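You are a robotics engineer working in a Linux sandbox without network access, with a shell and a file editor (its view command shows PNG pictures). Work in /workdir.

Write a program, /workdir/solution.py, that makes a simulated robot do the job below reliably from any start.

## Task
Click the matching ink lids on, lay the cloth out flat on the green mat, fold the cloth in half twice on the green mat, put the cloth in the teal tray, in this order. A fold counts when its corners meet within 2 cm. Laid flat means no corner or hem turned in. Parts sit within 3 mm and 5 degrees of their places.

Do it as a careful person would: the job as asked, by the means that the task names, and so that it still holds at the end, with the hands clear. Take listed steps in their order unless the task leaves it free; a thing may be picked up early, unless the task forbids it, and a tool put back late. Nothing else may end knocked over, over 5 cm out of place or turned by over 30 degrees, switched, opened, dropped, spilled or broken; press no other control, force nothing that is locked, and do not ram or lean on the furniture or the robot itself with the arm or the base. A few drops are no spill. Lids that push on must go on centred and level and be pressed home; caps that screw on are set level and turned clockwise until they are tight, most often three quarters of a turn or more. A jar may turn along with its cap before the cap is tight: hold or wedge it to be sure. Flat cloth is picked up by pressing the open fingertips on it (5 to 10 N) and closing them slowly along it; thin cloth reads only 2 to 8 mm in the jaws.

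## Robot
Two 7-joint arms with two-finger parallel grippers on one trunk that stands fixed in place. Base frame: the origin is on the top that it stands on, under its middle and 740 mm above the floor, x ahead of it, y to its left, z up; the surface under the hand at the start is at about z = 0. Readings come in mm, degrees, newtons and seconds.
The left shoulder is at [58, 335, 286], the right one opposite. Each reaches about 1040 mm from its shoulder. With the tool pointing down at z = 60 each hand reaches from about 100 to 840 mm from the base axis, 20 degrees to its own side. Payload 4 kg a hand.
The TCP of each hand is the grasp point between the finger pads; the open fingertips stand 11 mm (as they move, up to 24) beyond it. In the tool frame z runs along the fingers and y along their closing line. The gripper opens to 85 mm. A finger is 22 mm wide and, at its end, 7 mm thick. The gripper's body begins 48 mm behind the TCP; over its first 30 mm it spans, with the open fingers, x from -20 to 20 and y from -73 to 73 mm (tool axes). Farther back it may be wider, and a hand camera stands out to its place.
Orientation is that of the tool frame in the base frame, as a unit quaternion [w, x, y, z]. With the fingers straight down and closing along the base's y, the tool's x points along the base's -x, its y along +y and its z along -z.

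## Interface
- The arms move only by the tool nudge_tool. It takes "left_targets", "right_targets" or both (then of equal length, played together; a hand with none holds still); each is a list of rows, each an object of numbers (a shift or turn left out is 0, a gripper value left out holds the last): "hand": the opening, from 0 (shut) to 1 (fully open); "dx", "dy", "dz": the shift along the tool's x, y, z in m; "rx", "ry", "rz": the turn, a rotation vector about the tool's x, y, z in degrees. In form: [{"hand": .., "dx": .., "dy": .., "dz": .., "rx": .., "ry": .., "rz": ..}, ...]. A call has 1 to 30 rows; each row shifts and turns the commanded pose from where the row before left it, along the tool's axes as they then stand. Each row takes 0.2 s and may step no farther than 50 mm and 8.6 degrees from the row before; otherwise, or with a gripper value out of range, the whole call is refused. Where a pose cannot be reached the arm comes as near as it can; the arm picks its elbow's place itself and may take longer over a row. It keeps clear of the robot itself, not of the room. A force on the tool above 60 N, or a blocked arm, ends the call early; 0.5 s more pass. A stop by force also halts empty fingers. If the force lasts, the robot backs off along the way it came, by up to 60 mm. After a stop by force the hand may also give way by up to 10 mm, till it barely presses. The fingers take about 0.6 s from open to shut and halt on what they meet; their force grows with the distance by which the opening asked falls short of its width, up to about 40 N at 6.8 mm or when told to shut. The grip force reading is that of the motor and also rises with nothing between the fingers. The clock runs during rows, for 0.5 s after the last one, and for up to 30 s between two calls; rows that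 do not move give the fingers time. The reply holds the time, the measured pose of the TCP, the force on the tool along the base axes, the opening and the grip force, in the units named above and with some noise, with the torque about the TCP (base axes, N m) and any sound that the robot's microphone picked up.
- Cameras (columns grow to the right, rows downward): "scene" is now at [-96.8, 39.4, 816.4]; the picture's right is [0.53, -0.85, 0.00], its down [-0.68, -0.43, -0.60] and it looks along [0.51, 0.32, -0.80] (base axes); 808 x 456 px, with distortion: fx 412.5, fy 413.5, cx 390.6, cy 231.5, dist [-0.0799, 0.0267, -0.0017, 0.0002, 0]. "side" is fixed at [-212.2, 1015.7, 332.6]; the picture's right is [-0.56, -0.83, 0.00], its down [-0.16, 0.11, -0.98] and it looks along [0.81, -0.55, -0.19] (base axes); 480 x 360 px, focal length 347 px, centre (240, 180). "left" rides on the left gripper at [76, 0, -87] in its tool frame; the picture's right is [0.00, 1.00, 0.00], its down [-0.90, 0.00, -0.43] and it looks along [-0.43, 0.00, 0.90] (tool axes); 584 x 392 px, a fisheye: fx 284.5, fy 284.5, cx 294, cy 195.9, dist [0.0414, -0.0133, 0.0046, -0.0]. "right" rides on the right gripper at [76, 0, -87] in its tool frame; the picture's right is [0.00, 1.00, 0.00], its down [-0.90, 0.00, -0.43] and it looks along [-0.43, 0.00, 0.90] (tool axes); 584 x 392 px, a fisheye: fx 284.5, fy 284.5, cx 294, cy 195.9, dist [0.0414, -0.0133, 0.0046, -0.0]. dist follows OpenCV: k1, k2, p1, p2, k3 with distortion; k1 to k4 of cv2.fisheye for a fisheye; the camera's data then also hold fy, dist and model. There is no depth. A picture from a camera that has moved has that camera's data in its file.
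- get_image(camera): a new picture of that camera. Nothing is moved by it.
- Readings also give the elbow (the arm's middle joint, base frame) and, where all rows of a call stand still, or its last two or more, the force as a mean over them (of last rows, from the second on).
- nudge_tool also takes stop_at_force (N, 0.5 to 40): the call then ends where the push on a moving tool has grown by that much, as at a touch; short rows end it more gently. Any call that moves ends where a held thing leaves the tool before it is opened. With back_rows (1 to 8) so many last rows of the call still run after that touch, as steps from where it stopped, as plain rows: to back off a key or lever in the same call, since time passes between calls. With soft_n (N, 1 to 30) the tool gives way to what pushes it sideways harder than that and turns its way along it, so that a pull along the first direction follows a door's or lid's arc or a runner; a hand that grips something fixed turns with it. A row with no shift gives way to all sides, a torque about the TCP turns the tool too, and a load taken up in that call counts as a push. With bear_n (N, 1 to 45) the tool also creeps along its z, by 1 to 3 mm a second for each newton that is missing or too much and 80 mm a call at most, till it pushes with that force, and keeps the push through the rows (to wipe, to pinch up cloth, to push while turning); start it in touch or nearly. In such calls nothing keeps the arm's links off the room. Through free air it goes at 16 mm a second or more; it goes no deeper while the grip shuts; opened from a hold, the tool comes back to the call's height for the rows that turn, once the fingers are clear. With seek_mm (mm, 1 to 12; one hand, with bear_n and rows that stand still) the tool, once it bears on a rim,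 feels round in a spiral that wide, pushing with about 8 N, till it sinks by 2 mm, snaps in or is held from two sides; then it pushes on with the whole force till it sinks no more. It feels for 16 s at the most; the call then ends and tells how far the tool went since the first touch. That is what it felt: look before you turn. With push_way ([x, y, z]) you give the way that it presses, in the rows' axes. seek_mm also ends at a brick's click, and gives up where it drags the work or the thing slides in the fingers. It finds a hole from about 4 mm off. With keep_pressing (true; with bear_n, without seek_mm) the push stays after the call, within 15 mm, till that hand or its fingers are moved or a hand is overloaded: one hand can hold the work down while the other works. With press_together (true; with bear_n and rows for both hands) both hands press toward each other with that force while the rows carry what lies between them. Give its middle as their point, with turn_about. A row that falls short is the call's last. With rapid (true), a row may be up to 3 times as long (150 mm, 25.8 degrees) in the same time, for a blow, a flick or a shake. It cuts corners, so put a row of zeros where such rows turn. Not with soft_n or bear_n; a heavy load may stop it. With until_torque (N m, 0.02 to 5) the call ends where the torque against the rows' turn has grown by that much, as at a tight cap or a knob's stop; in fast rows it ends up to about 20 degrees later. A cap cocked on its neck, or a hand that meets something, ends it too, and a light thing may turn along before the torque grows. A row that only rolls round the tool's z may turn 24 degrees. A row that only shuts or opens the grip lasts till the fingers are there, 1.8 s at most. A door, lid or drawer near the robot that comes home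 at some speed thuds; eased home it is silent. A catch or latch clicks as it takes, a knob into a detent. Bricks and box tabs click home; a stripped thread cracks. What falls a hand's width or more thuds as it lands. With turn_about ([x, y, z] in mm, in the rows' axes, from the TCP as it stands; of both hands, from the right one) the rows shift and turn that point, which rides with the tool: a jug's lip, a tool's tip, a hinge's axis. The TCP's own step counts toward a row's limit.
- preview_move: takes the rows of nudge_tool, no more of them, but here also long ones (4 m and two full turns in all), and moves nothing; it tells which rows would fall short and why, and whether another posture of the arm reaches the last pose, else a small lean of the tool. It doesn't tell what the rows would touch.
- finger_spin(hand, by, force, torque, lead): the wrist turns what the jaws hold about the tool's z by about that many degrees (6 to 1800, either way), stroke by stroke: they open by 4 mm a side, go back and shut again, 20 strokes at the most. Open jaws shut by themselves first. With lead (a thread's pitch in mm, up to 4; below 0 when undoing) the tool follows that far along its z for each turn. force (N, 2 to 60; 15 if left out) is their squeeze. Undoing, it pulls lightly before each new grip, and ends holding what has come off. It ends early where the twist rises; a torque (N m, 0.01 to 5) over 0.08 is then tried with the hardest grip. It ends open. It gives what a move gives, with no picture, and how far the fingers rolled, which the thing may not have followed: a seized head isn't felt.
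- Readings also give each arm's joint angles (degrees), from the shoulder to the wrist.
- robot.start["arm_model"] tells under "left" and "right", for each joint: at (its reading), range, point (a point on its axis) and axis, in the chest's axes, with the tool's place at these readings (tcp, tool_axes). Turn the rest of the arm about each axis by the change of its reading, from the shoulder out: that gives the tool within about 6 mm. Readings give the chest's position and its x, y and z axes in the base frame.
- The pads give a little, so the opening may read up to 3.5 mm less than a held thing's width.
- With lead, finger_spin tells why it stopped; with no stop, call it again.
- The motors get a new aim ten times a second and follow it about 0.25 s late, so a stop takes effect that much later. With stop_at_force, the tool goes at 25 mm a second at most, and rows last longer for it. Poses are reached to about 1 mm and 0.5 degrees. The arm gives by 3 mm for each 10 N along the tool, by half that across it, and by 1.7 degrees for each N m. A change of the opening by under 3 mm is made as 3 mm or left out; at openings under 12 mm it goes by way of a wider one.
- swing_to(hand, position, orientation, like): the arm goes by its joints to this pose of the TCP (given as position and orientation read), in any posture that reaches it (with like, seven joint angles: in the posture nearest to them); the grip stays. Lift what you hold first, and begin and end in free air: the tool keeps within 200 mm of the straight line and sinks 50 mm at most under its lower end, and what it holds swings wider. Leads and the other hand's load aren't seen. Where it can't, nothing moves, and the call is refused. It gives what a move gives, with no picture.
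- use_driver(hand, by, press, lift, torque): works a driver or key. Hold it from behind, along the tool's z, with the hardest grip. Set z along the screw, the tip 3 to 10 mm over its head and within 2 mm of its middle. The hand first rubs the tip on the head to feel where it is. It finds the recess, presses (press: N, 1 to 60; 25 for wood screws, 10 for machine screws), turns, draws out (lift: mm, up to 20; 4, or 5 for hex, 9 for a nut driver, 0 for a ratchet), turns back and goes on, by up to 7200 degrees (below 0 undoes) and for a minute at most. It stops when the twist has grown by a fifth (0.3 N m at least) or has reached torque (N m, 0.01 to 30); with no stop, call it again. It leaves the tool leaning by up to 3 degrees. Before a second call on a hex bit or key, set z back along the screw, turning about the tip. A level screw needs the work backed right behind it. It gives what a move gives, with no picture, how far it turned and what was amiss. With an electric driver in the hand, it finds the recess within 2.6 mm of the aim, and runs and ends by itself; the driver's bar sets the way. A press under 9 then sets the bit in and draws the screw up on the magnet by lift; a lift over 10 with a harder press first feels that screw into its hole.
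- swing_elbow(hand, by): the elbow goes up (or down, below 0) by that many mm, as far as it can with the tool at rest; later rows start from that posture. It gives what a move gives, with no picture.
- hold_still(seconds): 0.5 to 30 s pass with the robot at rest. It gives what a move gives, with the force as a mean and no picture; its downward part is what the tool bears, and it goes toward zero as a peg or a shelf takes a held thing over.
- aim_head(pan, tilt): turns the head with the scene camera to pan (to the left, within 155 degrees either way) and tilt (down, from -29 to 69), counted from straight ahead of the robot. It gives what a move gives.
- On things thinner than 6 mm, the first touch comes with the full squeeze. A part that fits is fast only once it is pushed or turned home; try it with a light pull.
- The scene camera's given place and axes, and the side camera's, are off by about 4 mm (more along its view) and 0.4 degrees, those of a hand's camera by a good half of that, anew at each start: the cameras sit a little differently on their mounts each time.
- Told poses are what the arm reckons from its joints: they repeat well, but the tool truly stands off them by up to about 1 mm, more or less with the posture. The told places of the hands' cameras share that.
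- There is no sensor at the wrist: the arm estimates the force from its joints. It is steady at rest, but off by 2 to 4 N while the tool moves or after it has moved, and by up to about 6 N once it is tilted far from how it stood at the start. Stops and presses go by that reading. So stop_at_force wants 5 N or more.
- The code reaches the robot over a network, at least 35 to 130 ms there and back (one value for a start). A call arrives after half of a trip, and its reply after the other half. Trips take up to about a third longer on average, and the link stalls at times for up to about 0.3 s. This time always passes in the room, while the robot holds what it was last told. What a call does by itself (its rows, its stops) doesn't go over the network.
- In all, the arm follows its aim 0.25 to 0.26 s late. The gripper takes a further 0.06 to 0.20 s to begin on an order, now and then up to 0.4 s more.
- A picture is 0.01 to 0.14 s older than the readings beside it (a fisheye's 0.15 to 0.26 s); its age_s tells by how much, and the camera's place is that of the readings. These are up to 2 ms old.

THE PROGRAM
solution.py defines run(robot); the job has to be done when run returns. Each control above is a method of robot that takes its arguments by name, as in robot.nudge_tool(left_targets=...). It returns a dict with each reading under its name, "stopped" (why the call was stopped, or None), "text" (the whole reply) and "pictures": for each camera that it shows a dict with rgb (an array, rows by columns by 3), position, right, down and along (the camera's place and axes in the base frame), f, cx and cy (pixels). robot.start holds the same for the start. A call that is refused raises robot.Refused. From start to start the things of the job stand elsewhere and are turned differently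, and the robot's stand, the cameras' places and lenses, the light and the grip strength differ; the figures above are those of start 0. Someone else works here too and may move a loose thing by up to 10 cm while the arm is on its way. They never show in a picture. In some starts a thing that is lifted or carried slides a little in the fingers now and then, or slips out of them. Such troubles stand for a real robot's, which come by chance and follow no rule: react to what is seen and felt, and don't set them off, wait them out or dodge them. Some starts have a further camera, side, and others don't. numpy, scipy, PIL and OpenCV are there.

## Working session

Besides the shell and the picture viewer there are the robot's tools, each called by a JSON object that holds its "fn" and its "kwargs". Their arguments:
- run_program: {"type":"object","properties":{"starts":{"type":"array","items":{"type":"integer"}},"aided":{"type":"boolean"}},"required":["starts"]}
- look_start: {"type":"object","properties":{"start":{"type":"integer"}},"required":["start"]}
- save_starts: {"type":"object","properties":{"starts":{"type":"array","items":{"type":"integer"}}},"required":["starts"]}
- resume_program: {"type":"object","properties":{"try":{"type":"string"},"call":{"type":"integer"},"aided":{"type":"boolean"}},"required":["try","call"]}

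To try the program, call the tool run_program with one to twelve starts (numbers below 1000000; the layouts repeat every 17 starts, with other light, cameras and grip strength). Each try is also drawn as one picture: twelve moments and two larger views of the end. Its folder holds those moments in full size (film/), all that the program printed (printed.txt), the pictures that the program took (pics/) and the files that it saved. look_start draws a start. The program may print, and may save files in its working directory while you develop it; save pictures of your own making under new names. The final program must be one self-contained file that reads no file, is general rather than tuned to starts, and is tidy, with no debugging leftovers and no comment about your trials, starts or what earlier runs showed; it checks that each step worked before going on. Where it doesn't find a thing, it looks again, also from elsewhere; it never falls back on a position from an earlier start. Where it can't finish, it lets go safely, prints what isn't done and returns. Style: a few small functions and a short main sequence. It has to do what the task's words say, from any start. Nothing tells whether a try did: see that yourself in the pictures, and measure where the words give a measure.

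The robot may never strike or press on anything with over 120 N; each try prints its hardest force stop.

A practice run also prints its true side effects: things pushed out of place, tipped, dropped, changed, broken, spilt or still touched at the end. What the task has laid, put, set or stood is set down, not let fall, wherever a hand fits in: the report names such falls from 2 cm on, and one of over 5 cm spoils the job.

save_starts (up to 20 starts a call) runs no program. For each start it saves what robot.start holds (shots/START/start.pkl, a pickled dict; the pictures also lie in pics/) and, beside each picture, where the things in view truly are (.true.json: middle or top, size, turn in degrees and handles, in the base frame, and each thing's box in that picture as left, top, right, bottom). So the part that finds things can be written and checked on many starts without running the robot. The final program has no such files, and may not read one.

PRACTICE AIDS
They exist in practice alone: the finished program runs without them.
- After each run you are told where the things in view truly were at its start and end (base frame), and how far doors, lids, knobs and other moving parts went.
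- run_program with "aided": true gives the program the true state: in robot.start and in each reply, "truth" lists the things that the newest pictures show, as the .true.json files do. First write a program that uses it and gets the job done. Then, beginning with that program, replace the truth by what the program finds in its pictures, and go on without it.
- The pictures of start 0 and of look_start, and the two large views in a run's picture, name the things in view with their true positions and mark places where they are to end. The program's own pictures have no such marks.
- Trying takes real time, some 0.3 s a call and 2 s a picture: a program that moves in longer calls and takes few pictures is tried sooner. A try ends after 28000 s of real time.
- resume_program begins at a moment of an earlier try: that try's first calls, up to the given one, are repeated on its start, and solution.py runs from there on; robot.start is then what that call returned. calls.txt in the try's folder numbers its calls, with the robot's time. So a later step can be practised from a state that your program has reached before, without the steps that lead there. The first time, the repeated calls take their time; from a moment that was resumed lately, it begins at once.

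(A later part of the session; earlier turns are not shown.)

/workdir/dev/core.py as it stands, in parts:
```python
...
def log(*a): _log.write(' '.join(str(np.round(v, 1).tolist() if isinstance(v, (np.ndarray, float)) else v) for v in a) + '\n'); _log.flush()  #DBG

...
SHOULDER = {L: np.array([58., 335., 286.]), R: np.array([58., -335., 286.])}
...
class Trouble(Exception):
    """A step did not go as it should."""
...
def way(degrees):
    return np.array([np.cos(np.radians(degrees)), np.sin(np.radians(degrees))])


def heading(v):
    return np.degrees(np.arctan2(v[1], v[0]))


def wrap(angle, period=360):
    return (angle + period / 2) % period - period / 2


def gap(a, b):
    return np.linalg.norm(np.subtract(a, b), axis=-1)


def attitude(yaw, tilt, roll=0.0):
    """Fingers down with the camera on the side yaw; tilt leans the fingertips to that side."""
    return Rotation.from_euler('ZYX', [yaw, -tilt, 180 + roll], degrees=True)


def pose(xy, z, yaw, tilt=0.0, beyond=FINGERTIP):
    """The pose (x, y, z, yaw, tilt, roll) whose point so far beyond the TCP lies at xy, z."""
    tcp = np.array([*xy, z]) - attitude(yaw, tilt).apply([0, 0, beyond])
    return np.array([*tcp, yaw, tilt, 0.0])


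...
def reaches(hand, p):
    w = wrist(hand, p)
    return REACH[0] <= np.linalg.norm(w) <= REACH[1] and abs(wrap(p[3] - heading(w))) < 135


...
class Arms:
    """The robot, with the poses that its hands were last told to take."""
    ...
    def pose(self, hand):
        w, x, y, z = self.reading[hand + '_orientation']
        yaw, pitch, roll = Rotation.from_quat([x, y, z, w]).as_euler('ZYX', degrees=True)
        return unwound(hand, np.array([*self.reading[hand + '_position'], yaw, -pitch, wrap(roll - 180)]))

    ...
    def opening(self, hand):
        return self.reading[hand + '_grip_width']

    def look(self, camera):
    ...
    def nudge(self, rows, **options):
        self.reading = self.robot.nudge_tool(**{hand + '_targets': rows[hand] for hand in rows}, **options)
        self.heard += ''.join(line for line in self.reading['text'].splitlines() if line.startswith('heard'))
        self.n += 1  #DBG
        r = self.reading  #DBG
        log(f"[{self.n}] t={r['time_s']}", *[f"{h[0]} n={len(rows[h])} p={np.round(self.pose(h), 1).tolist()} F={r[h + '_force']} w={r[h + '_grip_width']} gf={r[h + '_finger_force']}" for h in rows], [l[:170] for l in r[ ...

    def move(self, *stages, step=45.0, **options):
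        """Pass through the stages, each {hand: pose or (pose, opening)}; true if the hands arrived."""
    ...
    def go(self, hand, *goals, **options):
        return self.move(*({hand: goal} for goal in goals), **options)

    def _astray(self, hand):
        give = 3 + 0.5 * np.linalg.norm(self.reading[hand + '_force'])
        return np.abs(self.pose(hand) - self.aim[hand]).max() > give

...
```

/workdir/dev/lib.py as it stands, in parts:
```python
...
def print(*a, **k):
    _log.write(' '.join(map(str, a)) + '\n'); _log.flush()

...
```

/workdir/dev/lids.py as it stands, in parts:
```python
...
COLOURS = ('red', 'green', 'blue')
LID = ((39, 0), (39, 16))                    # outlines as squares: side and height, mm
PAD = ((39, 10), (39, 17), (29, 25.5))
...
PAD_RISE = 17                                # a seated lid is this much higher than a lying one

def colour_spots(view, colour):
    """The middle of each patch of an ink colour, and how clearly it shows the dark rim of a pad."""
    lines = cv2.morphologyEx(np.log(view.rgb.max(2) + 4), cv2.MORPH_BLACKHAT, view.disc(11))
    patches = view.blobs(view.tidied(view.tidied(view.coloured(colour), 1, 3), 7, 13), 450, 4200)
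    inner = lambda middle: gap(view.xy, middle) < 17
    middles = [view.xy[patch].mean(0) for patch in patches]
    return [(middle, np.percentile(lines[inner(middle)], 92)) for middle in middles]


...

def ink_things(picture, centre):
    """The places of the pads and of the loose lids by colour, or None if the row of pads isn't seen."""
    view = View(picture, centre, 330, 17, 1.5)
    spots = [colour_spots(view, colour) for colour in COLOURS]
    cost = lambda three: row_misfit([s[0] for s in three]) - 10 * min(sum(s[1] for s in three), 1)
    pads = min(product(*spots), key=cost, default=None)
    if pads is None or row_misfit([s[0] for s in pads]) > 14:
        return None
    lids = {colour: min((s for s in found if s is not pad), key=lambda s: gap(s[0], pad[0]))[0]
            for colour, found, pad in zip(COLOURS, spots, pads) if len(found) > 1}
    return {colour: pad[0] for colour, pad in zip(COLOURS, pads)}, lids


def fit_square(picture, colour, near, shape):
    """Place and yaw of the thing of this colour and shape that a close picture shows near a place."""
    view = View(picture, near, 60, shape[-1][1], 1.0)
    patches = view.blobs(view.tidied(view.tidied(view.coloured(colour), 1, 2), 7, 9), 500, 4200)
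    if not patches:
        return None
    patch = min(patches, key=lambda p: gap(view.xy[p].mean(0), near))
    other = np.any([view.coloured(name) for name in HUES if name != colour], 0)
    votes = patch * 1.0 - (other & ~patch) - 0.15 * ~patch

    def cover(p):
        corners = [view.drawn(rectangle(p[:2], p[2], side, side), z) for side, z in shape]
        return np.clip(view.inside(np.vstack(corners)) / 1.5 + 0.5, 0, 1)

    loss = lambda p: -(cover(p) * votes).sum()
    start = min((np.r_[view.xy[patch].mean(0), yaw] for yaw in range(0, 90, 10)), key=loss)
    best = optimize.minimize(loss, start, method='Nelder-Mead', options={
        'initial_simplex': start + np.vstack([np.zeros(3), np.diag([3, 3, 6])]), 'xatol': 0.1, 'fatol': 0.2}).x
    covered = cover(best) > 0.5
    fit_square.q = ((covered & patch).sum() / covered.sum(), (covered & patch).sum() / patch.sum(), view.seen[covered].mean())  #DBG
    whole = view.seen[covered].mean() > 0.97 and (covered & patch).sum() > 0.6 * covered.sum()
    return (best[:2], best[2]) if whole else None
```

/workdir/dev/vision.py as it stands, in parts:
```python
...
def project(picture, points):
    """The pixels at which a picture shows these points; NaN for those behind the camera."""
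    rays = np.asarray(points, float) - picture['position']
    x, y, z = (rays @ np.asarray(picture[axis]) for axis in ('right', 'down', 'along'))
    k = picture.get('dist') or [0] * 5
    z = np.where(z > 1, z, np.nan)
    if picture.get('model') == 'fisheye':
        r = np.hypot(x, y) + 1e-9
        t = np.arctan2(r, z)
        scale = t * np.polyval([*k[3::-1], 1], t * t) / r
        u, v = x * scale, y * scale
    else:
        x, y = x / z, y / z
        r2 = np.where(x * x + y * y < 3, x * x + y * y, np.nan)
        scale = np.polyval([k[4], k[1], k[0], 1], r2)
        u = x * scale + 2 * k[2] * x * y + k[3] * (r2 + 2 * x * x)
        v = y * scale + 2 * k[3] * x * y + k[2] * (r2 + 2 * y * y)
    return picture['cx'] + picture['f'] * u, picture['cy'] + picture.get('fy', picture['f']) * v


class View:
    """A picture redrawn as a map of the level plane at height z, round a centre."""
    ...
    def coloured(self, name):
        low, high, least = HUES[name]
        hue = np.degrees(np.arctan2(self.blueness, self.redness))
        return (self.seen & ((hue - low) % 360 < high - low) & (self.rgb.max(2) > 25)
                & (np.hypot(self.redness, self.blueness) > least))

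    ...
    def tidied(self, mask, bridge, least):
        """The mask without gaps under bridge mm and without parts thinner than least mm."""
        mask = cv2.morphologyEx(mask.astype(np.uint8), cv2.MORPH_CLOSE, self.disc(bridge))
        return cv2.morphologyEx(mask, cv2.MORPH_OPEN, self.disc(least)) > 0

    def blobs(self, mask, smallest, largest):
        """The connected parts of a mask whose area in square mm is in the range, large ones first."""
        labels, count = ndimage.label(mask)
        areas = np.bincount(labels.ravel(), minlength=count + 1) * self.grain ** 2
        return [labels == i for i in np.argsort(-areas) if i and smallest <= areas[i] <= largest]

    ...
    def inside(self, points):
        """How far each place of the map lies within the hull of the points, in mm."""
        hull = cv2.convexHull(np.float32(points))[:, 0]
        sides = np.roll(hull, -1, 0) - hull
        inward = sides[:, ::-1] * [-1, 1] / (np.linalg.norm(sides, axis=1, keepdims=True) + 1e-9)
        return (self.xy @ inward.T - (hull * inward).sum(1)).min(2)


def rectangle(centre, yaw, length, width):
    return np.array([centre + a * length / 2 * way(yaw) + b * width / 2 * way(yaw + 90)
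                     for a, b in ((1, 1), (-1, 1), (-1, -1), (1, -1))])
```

```bash
cd /workdir; sed -i "s/k = picture.get('dist') or \[0\] \* 5/k = list(picture.get('dist', [0] * 5))/" dev/vision.py; python3 dev/tlid.py
```

```text
0 [4, 5, 5] [1, 1, 1] [[0.0, 0.15], [0.01, 0.18], [0.0, 0.17]] 0.39
1 [4, 3, 1] [3, 2, 2] [[0.0, 0.19], [0.01, 0.21], [0.0, 0.2]] 0.38
2 [6, 5, 4] [5, 5, 4] [[0.01, 0.12], [0.01, 0.17], [0.0, 0.14]] 0.38
3 [7, 7, 7] [8, 8, 8] [[0.02, 0.1], [0.01, 0.16], [0.0, 0.09]] 0.38
4 [6, 5, 5] [5, 8, 6] [[0.0, 0.16], [0.01, 0.2], [0.0, 0.21]] 0.38
5 [14, 14, 13] [9, 9, 8] [[0.0, 0.11], [0.01, 0.16], [0.0, 0.12]] 0.38
6 [9, 7, 5] [9, 10, 11] [[0.01, 0.17], [0.02, 0.26], [0.0, 0.15]] 0.38
7 [2, 2, 1] [5, 3, 3] [[0.0, 0.17], [0.01, 0.25], [0.0, 0.2]] 0.38
8 [10, 10, 9] [8, 10, 9] [[0.01, 0.1], [0.01, 0.16], [0.0, 0.1]] 0.38
9 [5, 5, 4] [2, 5, 2] [[0.01, 0.2], [0.01, 0.27], [0.0, 0.24]] 0.37
10 [12, 11, 11] [14, 16, 13] [[0.02, 0.11], [0.01, 0.15], [0.0, 0.11]] 0.38
11 [7, 8, 8] [4, 4, 4] [[0.01, 0.17], [0.01, 0.25], [0.01, 0.19]] 0.38
12 [7, 6, 5] [8, 9, 9] [[0.01, 0.11], [0.02, 0.3], [0.0, 0.2]] 0.37
13 [2, 1, 3] [2, 4, 4] [[0.01, 0.12], [0.01, 0.27], [0.01, 0.18]] 0.37
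14 [4, 5, 3] [1, 2, 1] [[0.01, 0.16], [0.01, 0.22], [0.0, 0.18]] 0.37
15 [9, 9, 10] [6, 7, 6] [[0.01, 0.12], [0.0, 0.16], [0.0, 0.14]] 0.37
16 [2, 3, 3] [1, 1, 2] [[0.0, 0.13], [0.0, 0.18], [0.0, 0.12]] 0.37
runs/009_start1/look002_left.pkl [5, 4, 5] [2, 4, 10] [[0.01, 0.28], [0.01, 0.37], [0.0, 0.27]] 0.38
runs/009_start10/look002_left.pkl [1, 3, 4] [5, 3, 7] [[0.01, 0.21], [0.01, 0.23], [0.01, 0.17]] 0.39
runs/009_start14/look002_left.pkl [9, 6, 5] [11, 7, 9] [[0.0, 0.2], [0.0, 0.29], [0.0, 0.28]] 0.39
runs/009_start15/look002_left.pkl [1, 2, 3] [4, 3, 5] [[0.0, 0.32], [0.0, 0.44], [0.0, 0.47]] 0.38
runs/009_start2/look002_left.pkl [3, 1, 2] [3, 3, 6] [[0.01, 0.25], [0.0, 0.33], [0.0, 0.29]] 0.38
runs/009_start3/look002_left.pkl [2, 1, 3] [7, 5, 5] [[0.01, 0.25], [0.01, 0.33], [0.01, 0.27]] 0.39
runs/009_start6/look002_left.pkl [3, 3, 2] [3, 3, 2] [[0.01, 0.27], [0.01, 0.37], [0.0, 0.4]] 0.38
runs/009_start9/look002_left.pkl [1, 0, 2] [4, 4, 6] [[0.01, 0.15], [0.2, 0.03], [0.0, 0.17]] 0.38
009_start1/look005 [('rpad', ([3.7, 0.1], -1.3), [0.85, 1.0, 1.0])]
009_start1/look007 [('gpad', ([3.4, -0.4], -0.5), [0.82, 1.0, 1.0])]
009_start1/look009 [('gpad', ([5.7, 2.5], -2.5), [0.77, 1.0, 1.0]), ('bpad', ([2.5, -2.5], -0.6), [0.84, 1.0, 1.0])]
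009_start1/look011 [('rlid', ([3.3, -1.0], -0.4), [0.84, 1.0, 1.0])]
009_start1/look013 [('glid', ([3.4, -1.0], -0.1), [0.85, 1.0, 1.0])]
009_start1/look015 [('blid', ([0.9, -4.0], -0.0), [0.81, 1.0, 1.0])]
009_start10/look005 [('bpad', ([1.2, 1.5], -0.2), [0.91, 1.0, 1.0])]
009_start10/look007 [('gpad', ([1.1, 1.5], 0.0), [0.9, 1.0, 1.0])]
009_start10/look009 [('rpad', ([-0.4, 1.0], -0.4), [0.93, 1.0, 1.0]), ('gpad', ([2.6, 2.6], -0.2), [0.82, 1.0, 1.0])]
009_start10/look011 [('rlid', ([0.3, -0.2], 0.2), [0.87, 1.0, 1.0])]
009_start10/look013 [('glid', ([0.4, -1.6], 0.9), [0.85, 1.0, 1.0])]
009_start10/look015 [('blid', ([-0.4, -0.8], -0.3), [0.87, 1.0, 1.0])]
009_start14/look005 [('rpad', ([4.8, 4.0], 0.5), [0.84, 1.0, 1.0])]
009_start14/look007 [('gpad', ([4.1, 3.9], -0.0), [0.78, 1.0, 1.0])]
009_start14/look009 [('gpad', ([6.2, 6.1], 7.2), [0.71, 1.0, 1.0]), ('bpad', ([2.0, 1.9], 0.2), [0.82, 1.0, 1.0])]
009_start14/look011 [('rlid', ([4.0, -4.7], 0.0), [0.79, 1.0, 1.0])]
009_start14/look013 [('glid', ([4.3, 4.2], -0.1), [0.73, 1.0, 1.0])]
009_start14/look015 [('blid', ([3.2, 2.5], 0.2), [0.8, 1.0, 1.0])]
009_start15/look005 [('bpad', ([0.2, 1.8], -0.8), [0.96, 0.99, 1.0])]
009_start15/look007 [('gpad', ([-0.3, 1.1], -0.5), [0.92, 1.0, 1.0])]
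009_start15/look009 [('rpad', ([-0.7, 0.4], -0.3), [0.97, 0.98, 1.0]), ('gpad', ([-0.4, 1.7], -1.2), [0.85, 1.0, 1.0])]
009_start15/look011 [('rlid', ([0.3, 1.0], -0.7), [0.95, 0.97, 1.0])]
009_start15/look013 [('glid', ([-1.2, 0.9], -0.6), [0.92, 0.99, 1.0])]
009_start15/look015 [('blid', ([1.5, 1.5], -0.6), [0.94, 0.99, 1.0])]
009_start2/look005 [('bpad', ([1.0, -0.6], 0.1), [0.92, 1.0, 1.0])]
009_start2/look007 [('gpad', ([0.7, -0.3], -0.2), [0.9, 1.0, 1.0])]
009_start2/look009 [('rpad', ([-0.9, -1.8], 0.2), [0.94, 1.0, 1.0]), ('gpad', ([1.9, -0.2], -0.6), [0.83, 1.0, 1.0])]
009_start2/look011 [('rlid', ([0.5, -0.3], -0.7), [0.89, 1.0, 1.0])]
009_start2/look013 [('glid', ([0.9, -0.3], -0.1), [0.87, 1.0, 1.0])]
009_start2/look015 [('blid', ([-1.0, 0.3], 0.1), [0.96, 1.0, 1.0])]
009_start3/look005 [('bpad', ([0.3, 1.4], -0.1), [0.84, 1.0, 1.0])]
009_start3/look007 [('gpad', ([0.1, 2.0], -1.1), [0.81, 1.0, 1.0])]
009_start3/look009 [('rpad', ([-0.3, 1.0], -0.5), [0.86, 1.0, 1.0]), ('gpad', ([3.8, 4.7], 4.8), [0.74, 1.0, 1.0])]
009_start3/look011 [('rlid', ([-2.8, -2.1], -1.2), [0.86, 1.0, 1.0])]
009_start3/look013 [('glid', ([3.0, -0.6], 0.2), [0.78, 1.0, 1.0])]
009_start3/look015 [('blid', ([-0.8, 0.7], -0.4), [0.84, 1.0, 1.0])]
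009_start6/look005 [('bpad', ([-5.8, -0.4], 0.2), [0.94, 0.99, 1.0])]
009_start6/look007 [('gpad', ([-4.4, 0.5], 0.4), [0.89, 1.0, 1.0])]
009_start6/look009 [('rpad', ([-5.2, -0.9], 0.5), [0.96, 0.99, 1.0]), ('gpad', None, [0.55, 1.0, 1.0])]
009_start6/look011 [('rlid', ([-3.3, 2.4], 1.1), [0.93, 0.98, 1.0])]
009_start6/look013 [('glid', ([-4.1, 1.4], 0.1), [0.88, 1.0, 1.0])]
009_start6/look015 [('blid', ([-4.8, -2.2], 0.5), [0.92, 0.99, 1.0])]
009_start9/look005 [('bpad', ([-1.9, 0.9], 0.1), [0.88, 1.0, 1.0])]
009_start9/look007 [('gpad', ([0.1, 0.8], -0.8), [0.7, 1.0, 1.0])]
009_start9/look009 [('rpad', ([-1.6, -1.4], -0.1), [0.95, 1.0, 1.0])]
009_start9/look011 [('rlid', ([-1.8, 0.9], -0.5), [0.91, 1.0, 1.0])]
009_start9/look013 [('glid', ([-1.5, 0.8], 0.2), [0.8, 1.0, 1.0])]
009_start9/look015 [('blid', None, [0.57, 1.0, 1.0])]
011_start14/look004 [('rlid', ([3.3, -3.6], 0.1), [0.81, 1.0, 1.0])]
011_start14/look013 [('ron', ([7.3, 5.8], 3.6), [0.85, 0.99, 1.0])]
011_start14/look020 [('glid', ([1.5, -3.6], -0.0), [0.79, 1.0, 1.0])]
011_start14/look023 [('glid', ([2.9, -5.5], -0.6), [0.74, 1.0, 1.0])]
011_start14/look025 [('ron', None, [0.74, 1.0, 1.0]), ('gpad', ([3.3, 4.0], 1.4), [0.81, 1.0, 1.0])]
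011_start14/look029 [('gon', ([5.5, 4.7], 1.3), [0.73, 1.0, 1.0])]
011_start14/look033 [('ron', ([3.8, 4.5], -1.7), [0.79, 1.0, 1.0]), ('gon', None, [0.79, 1.0, 1.0])]
011_start14/look036 [('blid', ([2.6, 1.2], 0.1), [0.7, 1.0, 1.0])]
011_start14/look039 [('blid', ([4.6, 4.0], -2.0), [0.79, 1.0, 1.0])]
011_start14/look041 [('gon', None, [0.79, 1.0, 1.0])]
011_start14/look045 [('bon', ([4.6, 3.1], 3.5), [0.81, 0.99, 1.0])]
011_start14/look049 [('gon', ([4.4, 5.2], -6.0), [0.66, 1.0, 1.0])]
011_start15/look004 [('rlid', ([1.2, 0.4], -0.4), [0.95, 0.98, 1.0])]
011_start15/look009 [('gpad', None, [0.95, 0.98, 1.0])]
011_start15/look013 [('ron', ([-1.9, -0.7], 1.3), [0.97, 0.95, 1.0])]
011_start15/look017 [('gpad', ([-1.6, 2.2], -0.3), [0.85, 1.0, 1.0])]
011_start15/look020 [('glid', ([1.6, 0.6], -1.0), [0.77, 1.0, 1.0])]
011_start15/look023 [('glid', ([-2.1, 0.5], 10.6), [0.86, 0.87, 1.0])]
011_start15/look025 [('gpad', ([-0.6, 2.2], -0.2), [0.81, 1.0, 1.0]), ('bpad', None, [0.81, 1.0, 1.0])]
011_start15/look029 [('gon', ([-2.1, -2.5], 19.7), [0.86, 0.93, 1.0])]
011_start15/look033 [('bpad', ([-1.1, 1.6], -0.8), [0.92, 0.99, 1.0])]
011_start15/look036 [('blid', ([1.8, 1.0], -0.7), [0.94, 0.99, 1.0])]
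011_start15/look039 [('blid', ([1.1, 1.2], 1.2), [0.97, 0.9, 1.0])]
011_start15/look045 [('bon', ([-0.9, 1.7], 1.2), [0.96, 0.92, 1.0])]
011_start16/look004 [('rlid', ([-0.8, 0.9], -0.7), [0.88, 1.0, 1.0])]
011_start16/look009 [('gpad', None, [0.88, 1.0, 1.0])]
011_start16/look013 [('ron', ([-1.9, 0.0], -0.5), [0.93, 0.98, 1.0])]
011_start16/look017 [('gpad', ([-0.8, 1.4], -0.5), [0.81, 1.0, 1.0])]
011_start16/look020 [('glid', ([-0.2, 1.1], -0.9), [0.88, 1.0, 1.0])]
011_start16/look023 [('glid', ([-0.1, 0.6], 11.4), [0.85, 0.93, 1.0])]
011_start16/look025 [('gpad', ([-2.5, 0.4], -0.6), [0.91, 1.0, 1.0]), ('bpad', None, [0.91, 1.0, 1.0])]
011_start16/look029 [('gon', ([-4.7, 0.9], -12.4), [0.82, 0.92, 1.0])]
011_start16/look033 [('gon', ([-2.5, 0.7], 2.0), [0.88, 1.0, 1.0]), ('bpad', ([-1.3, 2.4], 0.2), [0.85, 1.0, 1.0])]
011_start16/look036 [('blid', ([-2.1, 2.0], -0.5), [0.89, 1.0, 1.0])]
011_start16/look039 [('blid', ([0.3, 0.4], 6.0), [0.86, 0.98, 1.0])]
011_start16/look045 [('bon', ([-0.9, 2.6], -3.0), [0.91, 0.93, 1.0])]
011_start2/look007 [('rlid', ([-3.4, -0.4], 4.5), [0.82, 1.0, 1.0]), ('glid', ([-1.2, -0.4], -0.3), [0.9, 1.0, 1.0])]
011_start2/look010 [('glid', ([-0.1, -2.7], 11.6), [0.86, 0.94, 1.0])]
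011_start2/look012 [('gpad', ([-1.0, -1.3], -0.1), [0.93, 1.0, 1.0]), ('bpad', None, [0.93, 1.0, 1.0])]
011_start2/look016 [('gon', ([-2.5, -4.8], 23.8), [0.84, 0.9, 1.0])]
011_start2/look020 [('bpad', ([0.3, -0.4], -0.5), [0.87, 1.0, 1.0])]
011_start2/look023 [('blid', ([-0.4, 0.2], -0.4), [0.88, 1.0, 1.0])]
011_start3/look004 [('rlid', ([1.0, 1.3], 0.4), [0.83, 1.0, 1.0])]
011_start3/look009 [('gpad', None, [0.83, 1.0, 1.0])]
011_start3/look013 [('ron', ([1.8, 3.3], 5.5), [0.85, 1.0, 1.0])]
011_start3/look017 [('gpad', ([1.9, 2.8], 1.7), [0.75, 1.0, 1.0]), ('bpad', ([1.0, 3.3], -0.9), [0.75, 1.0, 1.0])]
011_start3/look020 [('glid', ([1.3, -0.1], 0.5), [0.77, 1.0, 1.0])]
011_start3/look023 [('glid', ([4.7, -0.3], -2.0), [0.77, 0.99, 1.0])]
011_start3/look025 [('gpad', ([-2.1, -0.4], -0.1), [0.84, 1.0, 1.0]), ('bpad', None, [0.84, 1.0, 1.0])]
011_start3/look029 [('gon', ([-0.8, -0.7], 31.9), [0.74, 0.97, 1.0])]
011_start3/look033 [('bpad', ([0.4, 2.3], -0.8), [0.83, 1.0, 1.0])]
011_start3/look036 [('blid', ([-1.9, -0.8], -0.3), [0.85, 1.0, 1.0])]
011_start3/look039 [('blid', ([-0.5, 3.1], -0.7), [0.84, 0.99, 1.0])]
011_start3/look045 [('bon', ([2.1, 3.0], 2.5), [0.85, 0.98, 1.0])]
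```

```bash
cd /workdir; cat > dev/tmask.py <<'EOF'
import os,glob,json,sys
os.chdir('/tmp')
exec(''.join(open('/workdir/dev/'+f).read() for f in ('core.py','vision.py','lids.py')))
os.chdir('/workdir')
ims=[]
for f,c,kind in [('009_start9/look015','blue','lid'),('009_start6/look009','green','pad'),('009_start14/look013','green','lid'),('009_start14/look011','red','lid'),('009_start3/look013','green','lid'),('009_start9/look007','green','pad'),('011_start14/look036','blue','lid'),('011_start15/look020','green','lid')]:
    cam,T,_=pickle.load(open(f'runs/{f}_left.pkl','rb'))
    xy=np.array(T[c+' ink pad lid' if kind=='lid' else 'ink pad block']['centre'][:2])
    v=View(cam,xy,50,16,0.42)
    m=v.coloured(c); lab=np.zeros_like(v.rgb); lab[m]=(255,255,255); lab[v.coloured('wood')]=(120,80,0); lab[v.coloured('mat')]=(0,90,60)
    ims.append(np.vstack([v.rgb,lab]).astype(np.uint8)[:,:,::-1])
cv2.imwrite('/tmp/a.png',np.hstack(ims))
EOF
python3 dev/tmask.py
```

```text
(no output)
```

View /tmp/a.png

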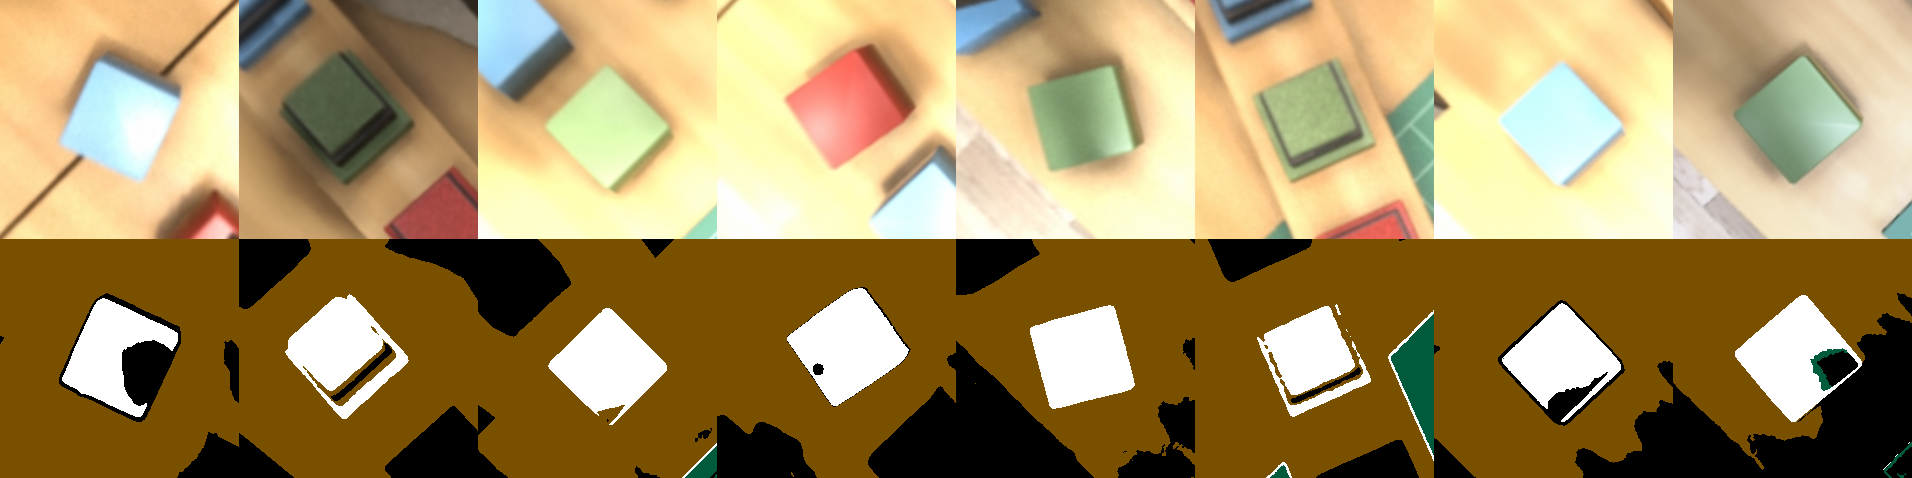

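```bash
cd /workdir; python3 - <<'EOF'
s=open('dev/lids.py').read()
s=s.replace("""    patches = view.blobs(view.tidied(view.tidied(view.coloured(colour), 1, 2), 7, 9), 500, 4200)
    if not patches:
        return None
    patch = min(patches, key=lambda p: gap(view.xy[p].mean(0), near))
""","""    patches = view.blobs(view.tidied(view.coloured(colour), 7, 9), 500, 4200)
    if not patches:
        return None
    patch = view.inside(view.xy[min(patches, key=lambda p: gap(view.xy[p].mean(0), near))]) > -0.5
""")
s=s.replace("""    fit_square.q = ((covered & patch).sum() / covered.sum(), (covered & patch).sum() / patch.sum(), view.seen[covered].mean())  #DBG
""","""    fit_square.q = ((covered & patch).sum() / covered.sum(), (covered & patch).sum() / patch.sum(), view.seen[covered].mean())  #DBG
    log('   fit', colour, best, np.round(fit_square.q, 2).tolist())  #DBG
""")
s=s.replace("""    lids = {colour: min((s for s in found if s is not pad), key=lambda s: gap(s[0], pad[0]))[0]
            for colour, found, pad in zip(COLOURS, spots, pads) if len(found) > 1}
    return {colour: pad[0] for colour, pad in zip(COLOURS, pads)}, lids
""","""    lids = {colour: min((s for s in found if s is not pad), key=lambda s: gap(s[0], pad[0]))[0]
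            for colour, found, pad in zip(COLOURS, spots, pads) if len(found) > 1}
    return Ink({colour: pad[0] for colour, pad in zip(COLOURS, pads)}, lids,
               [colour for colour, pad in zip(COLOURS, pads) if pad[1] > 0.06])
""")
s=s.replace('''def ink_things(picture, centre):
    """The places of the pads and of the loose lids by colour, or None if the row of pads isn't seen."""
    view = View(picture, centre, 330, 17, 1.5)''','''def ink_things(picture):
    """The pads and lids that a picture shows, or None if it doesn't show the row of pads."""
    view = View(picture, (450, 350), 400, 17, 1.5)''')
s=s.replace('''def colour_spots(view''','''class Ink:
    """The places of the pads and of the loose lids by colour, and the colours of the pads still bare."""

    def __init__(self, pads, lids, bare):
        self.pads, self.lids, self.bare = pads, lids, bare
        first, last = max(combinations(pads.values(), 2), key=lambda ends: gap(*ends))
        self.middle, self.yaw = (first + last) / 2, heading(last - first)

    def from_block(self, points):
        """How far points lie outside the block, in mm; below 0 on it."""
        over = np.abs((points - self.middle) @ np.array([way(self.yaw), way(self.yaw + 90)]).T) - (95, 28)
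        return over.max(-1)

    def room(self, points, colour):
        """How near the points come to the block or to a lid of another colour."""
        others = [gap(points, xy).min() - 24 for c, xy in self.lids.items() if c != colour]
        return min([self.from_block(points).min(), *others])


def colour_spots(view''')
s+='''

def find_ink(arms, colour=None):
    """Look for the pads, and for the lid of a colour, from one place after another."""
    for xy, z, yaw in (((450, 420), 260, 20), ((470, 300), 280, -10), ((400, 480), 230, 50)):
        arms.go(L, raised(arms.aim[L], 130), pose(xy, z, yaw))
        for camera in (L, 'scene'):
            ink = ink_things(arms.look(camera))
            log('   ink', ink and (ink.pads, ink.lids, ink.bare))  #DBG
            if ink and (colour in ink.lids or colour not in ink.bare):
                return ink
    raise Trouble('the ink pads or a lid cannot be found')


def raised(p, z):
    return np.array([*p[:2], max(p[2], z), *p[3:]])


def lid_pose(xy, rise, yaw, tilt):
    """The pose of a hand that holds a lid whose foot is at the height rise."""
    return pose(xy, rise + 10 + 11 * abs(np.sin(np.radians(tilt))), yaw, tilt, beyond=15)


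def lid_grasp(ink, colour, xy, yaws):
    """The yaw at the lid, the yaw at its pad and the tilt for both: in reach, with room for the fingers."""
    options = []
    for yaw, pad_yaw in product(yaws, (ink.yaw, ink.yaw + 180)):
        fingers = np.vstack([rectangle(xy + side * way(yaw + 90), yaw, 22, 9) for side in (-31, 31)])
        tilt = next((t for t in range(0, -36, -1) if reaches(L, lid_pose(xy, 0, yaw, t))
                     and reaches(L, lid_pose(ink.pads[colour], PAD_RISE, pad_yaw, t))), None)
        if tilt is not None:
            tight = max(0, 5 - ink.room(fingers, colour))
            options.append((3 * tight - tilt + 0.05 * (abs(wrap(yaw - 20)) + abs(wrap(pad_yaw - 20))), yaw, pad_yaw, tilt))
    if not options:
        raise Trouble(f'the {colour} lid lies out of reach')
    return min(options)[1:]


def close_look(arms, colour, shape, xy, yaw, tilt):
    """Hover short of a place and fit the square thing there, from a second spot if need be."""
    for back, aside in ((42, 0), (30, 20), (55, -20)):
        if not arms.go(L, lid_pose(xy - back * way(yaw) + aside * way(yaw + 90), 45, yaw, tilt)):
            raise Trouble(f'the hand was stopped near the {colour} lid or pad')
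        found = fit_square(arms.look(L), colour, xy, shape)
        if found:
            return found
    raise Trouble(f'the {colour} lid or pad is no longer where it was')


def pick_lid(arms, ink, colour):
    """Take the lid by two sides; returns the yaw and tilt with which it goes on its pad."""
    xy = ink.lids.get(colour, ink.pads[colour])
    rise = 20 if ink.from_block(xy) < -5 else 0
    shape = [(side, z + rise) for side, z in LID]
    yaw, _, tilt = lid_grasp(ink, colour, xy, [heading(xy - SHOULDER[L][:2])])
    arms.go(L, (lid_pose(xy, 90, yaw, tilt), 52))
    for _ in range(4):
        seen, turn = close_look(arms, colour, shape, xy, yaw, tilt)
        better, pad_yaw, tilt = lid_grasp(ink, colour, seen, turn + 90 * np.arange(4))
        steady = gap(seen, xy) < 8 and abs(wrap(better - yaw)) < 8
        xy, yaw = seen, better
        if steady:
            break
    arms.go(L, lid_pose(xy, rise + 24, yaw, tilt))
    if not arms.go(L, lid_pose(xy, rise, yaw, tilt), step=5, stop_at_force=9):
        arms.go(L, arms.aim[L] + [0, 0, 2, 0, 0, 0])
    arms.go(L, (arms.aim[L], 0))
    if not holds_lid(arms):
        raise Trouble(f'the {colour} lid was missed')
    return pad_yaw, tilt


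def holds_lid(arms):
    return 35 < arms.opening(L) < 43


def carry_lid(arms, xy, yaw, tilt):
    """Carry the lid low, just clear of the other things."""
    above = lid_pose(xy, 45, yaw, tilt)
    arms.go(L, raised(arms.aim[L], above[2]), above, step=30)
    if not holds_lid(arms):
        raise Trouble('a lid slipped from the fingers')


def press_lid(arms, xy, yaw, tilt):
    """Lower the lid onto its pad, feel for the fit and press; true if it clicked home."""
    arms.go(L, lid_pose(xy, 38, yaw, tilt), lid_pose(xy, PAD_RISE + 13, yaw, tilt), step=15)
    arms.heard = ''
    arms.go(L, lid_pose(xy, PAD_RISE - 3, yaw, tilt), step=2, stop_at_force=6)
    downward = attitude(yaw, tilt).inv().apply([0, 0, -1]).tolist()
    feel = {} if 'snap' in arms.heard else {'seek_mm': 6}
    arms.nudge({L: [{}] * 6}, bear_n=18, push_way=downward, **feel)
    arms.ease(L)
    return 'snap' in arms.heard


def set_lid_aside(arms, ink, colour, yaw, tilt):
    """Put the lid down on a free spot beside the block, where it settles level."""
    spots = [ink.middle + a * way(ink.yaw) + b * way(ink.yaw + 90) for a in (0, -50, 50) for b in (-75, 75)]
    spot = max(spots, key=lambda xy: (reaches(L, lid_pose(xy, 0, yaw, tilt)), wrap(heading(xy - ink.middle) - 45) > 0,
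                                      ink.room(xy[None], colour)))
    carry_lid(arms, spot, yaw, tilt)
    arms.go(L, lid_pose(spot, 0, yaw, tilt), step=5, stop_at_force=6)


def put_lid_on(arms, colour):
    ink = find_ink(arms, colour)
    yaw, tilt = pick_lid(arms, ink, colour)
    pad = ink.pads[colour]
    try:
        for _ in range(2):
            carry_lid(arms, pad - 42 * way(yaw), yaw, tilt)
            pad, turn = close_look(arms, colour, PAD, pad, yaw, tilt)
            yaw += wrap(turn - yaw, 90)
            if holds_lid(arms) and press_lid(arms, pad, yaw, tilt):
                return
        raise Trouble(f'the {colour} lid did not click')
    except Trouble:
        if holds_lid(arms):
            set_lid_aside(arms, ink, colour, yaw, tilt)
        raise


def let_go_of_lid(arms):
    arms.go(L, (arms.aim[L], 54))
    arms.go(L, raised(arms.aim[L], 100))


def put_lids_on(arms):
    for colour in COLOURS:
        for tries_left in range(5, -1, -1):
            try:
                put_lid_on(arms, colour)
                break
            except Trouble as trouble:
                log('TROUBLE', trouble)  #DBG
                if not tries_left:
                    raise
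            finally:
                let_go_of_lid(arms)
    ink = find_ink(arms)
    if ink.bare:
        raise Trouble(f'these pads are still bare: {ink.bare}')
    return ink
'''
open('dev/lids.py','w').write(s)
s=open('dev/core.py').read()
s=s.replace('''    def _astray(self, hand):''','''    def ease(self, hand):
        """Take the push off a hand that bears on something, leaving it where it is."""
        push = max(self.reading[hand + '_force'][2] - 3, 0)
        self.aim[hand] = self.pose(hand) - [0, 0, 0.3 * push, 0, 0, 0]
        self.go(hand, self.pose(hand))
        self.aim[hand] = self.pose(hand)

    def _astray(self, hand):''')
open('dev/core.py','w').write(s)
EOF
cat > dev/e5.py <<'EOF'

def run(robot):
    b = Arms(robot)
    b.move({L: pose((450, 420), 260, 20), R: pose((330, -200), 220, 20)})
    try:
        put_lids_on(b)
    except Trouble as t:
        print('FAILED', t)
    # pictures of the cloth, mat and tray
    b.go(L, (pose((480, 200), 250, -10, 15), 85)); b.look(L)
    b.go(L, pose((650, 500), 260, 30, 25)); b.look(L); b.look('scene')
    b.go(L, pose((760, 660), 260, 40, 35)); b.look(L)
    b.go(R, pose((440, 100), 250, 45, 15)); b.look(R)
EOF
cat dev/core.py dev/vision.py dev/lids.py dev/e5.py > solution.py; python3 -c "import ast;ast.parse(open('solution.py').read())"
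```

```text
(no output)
```

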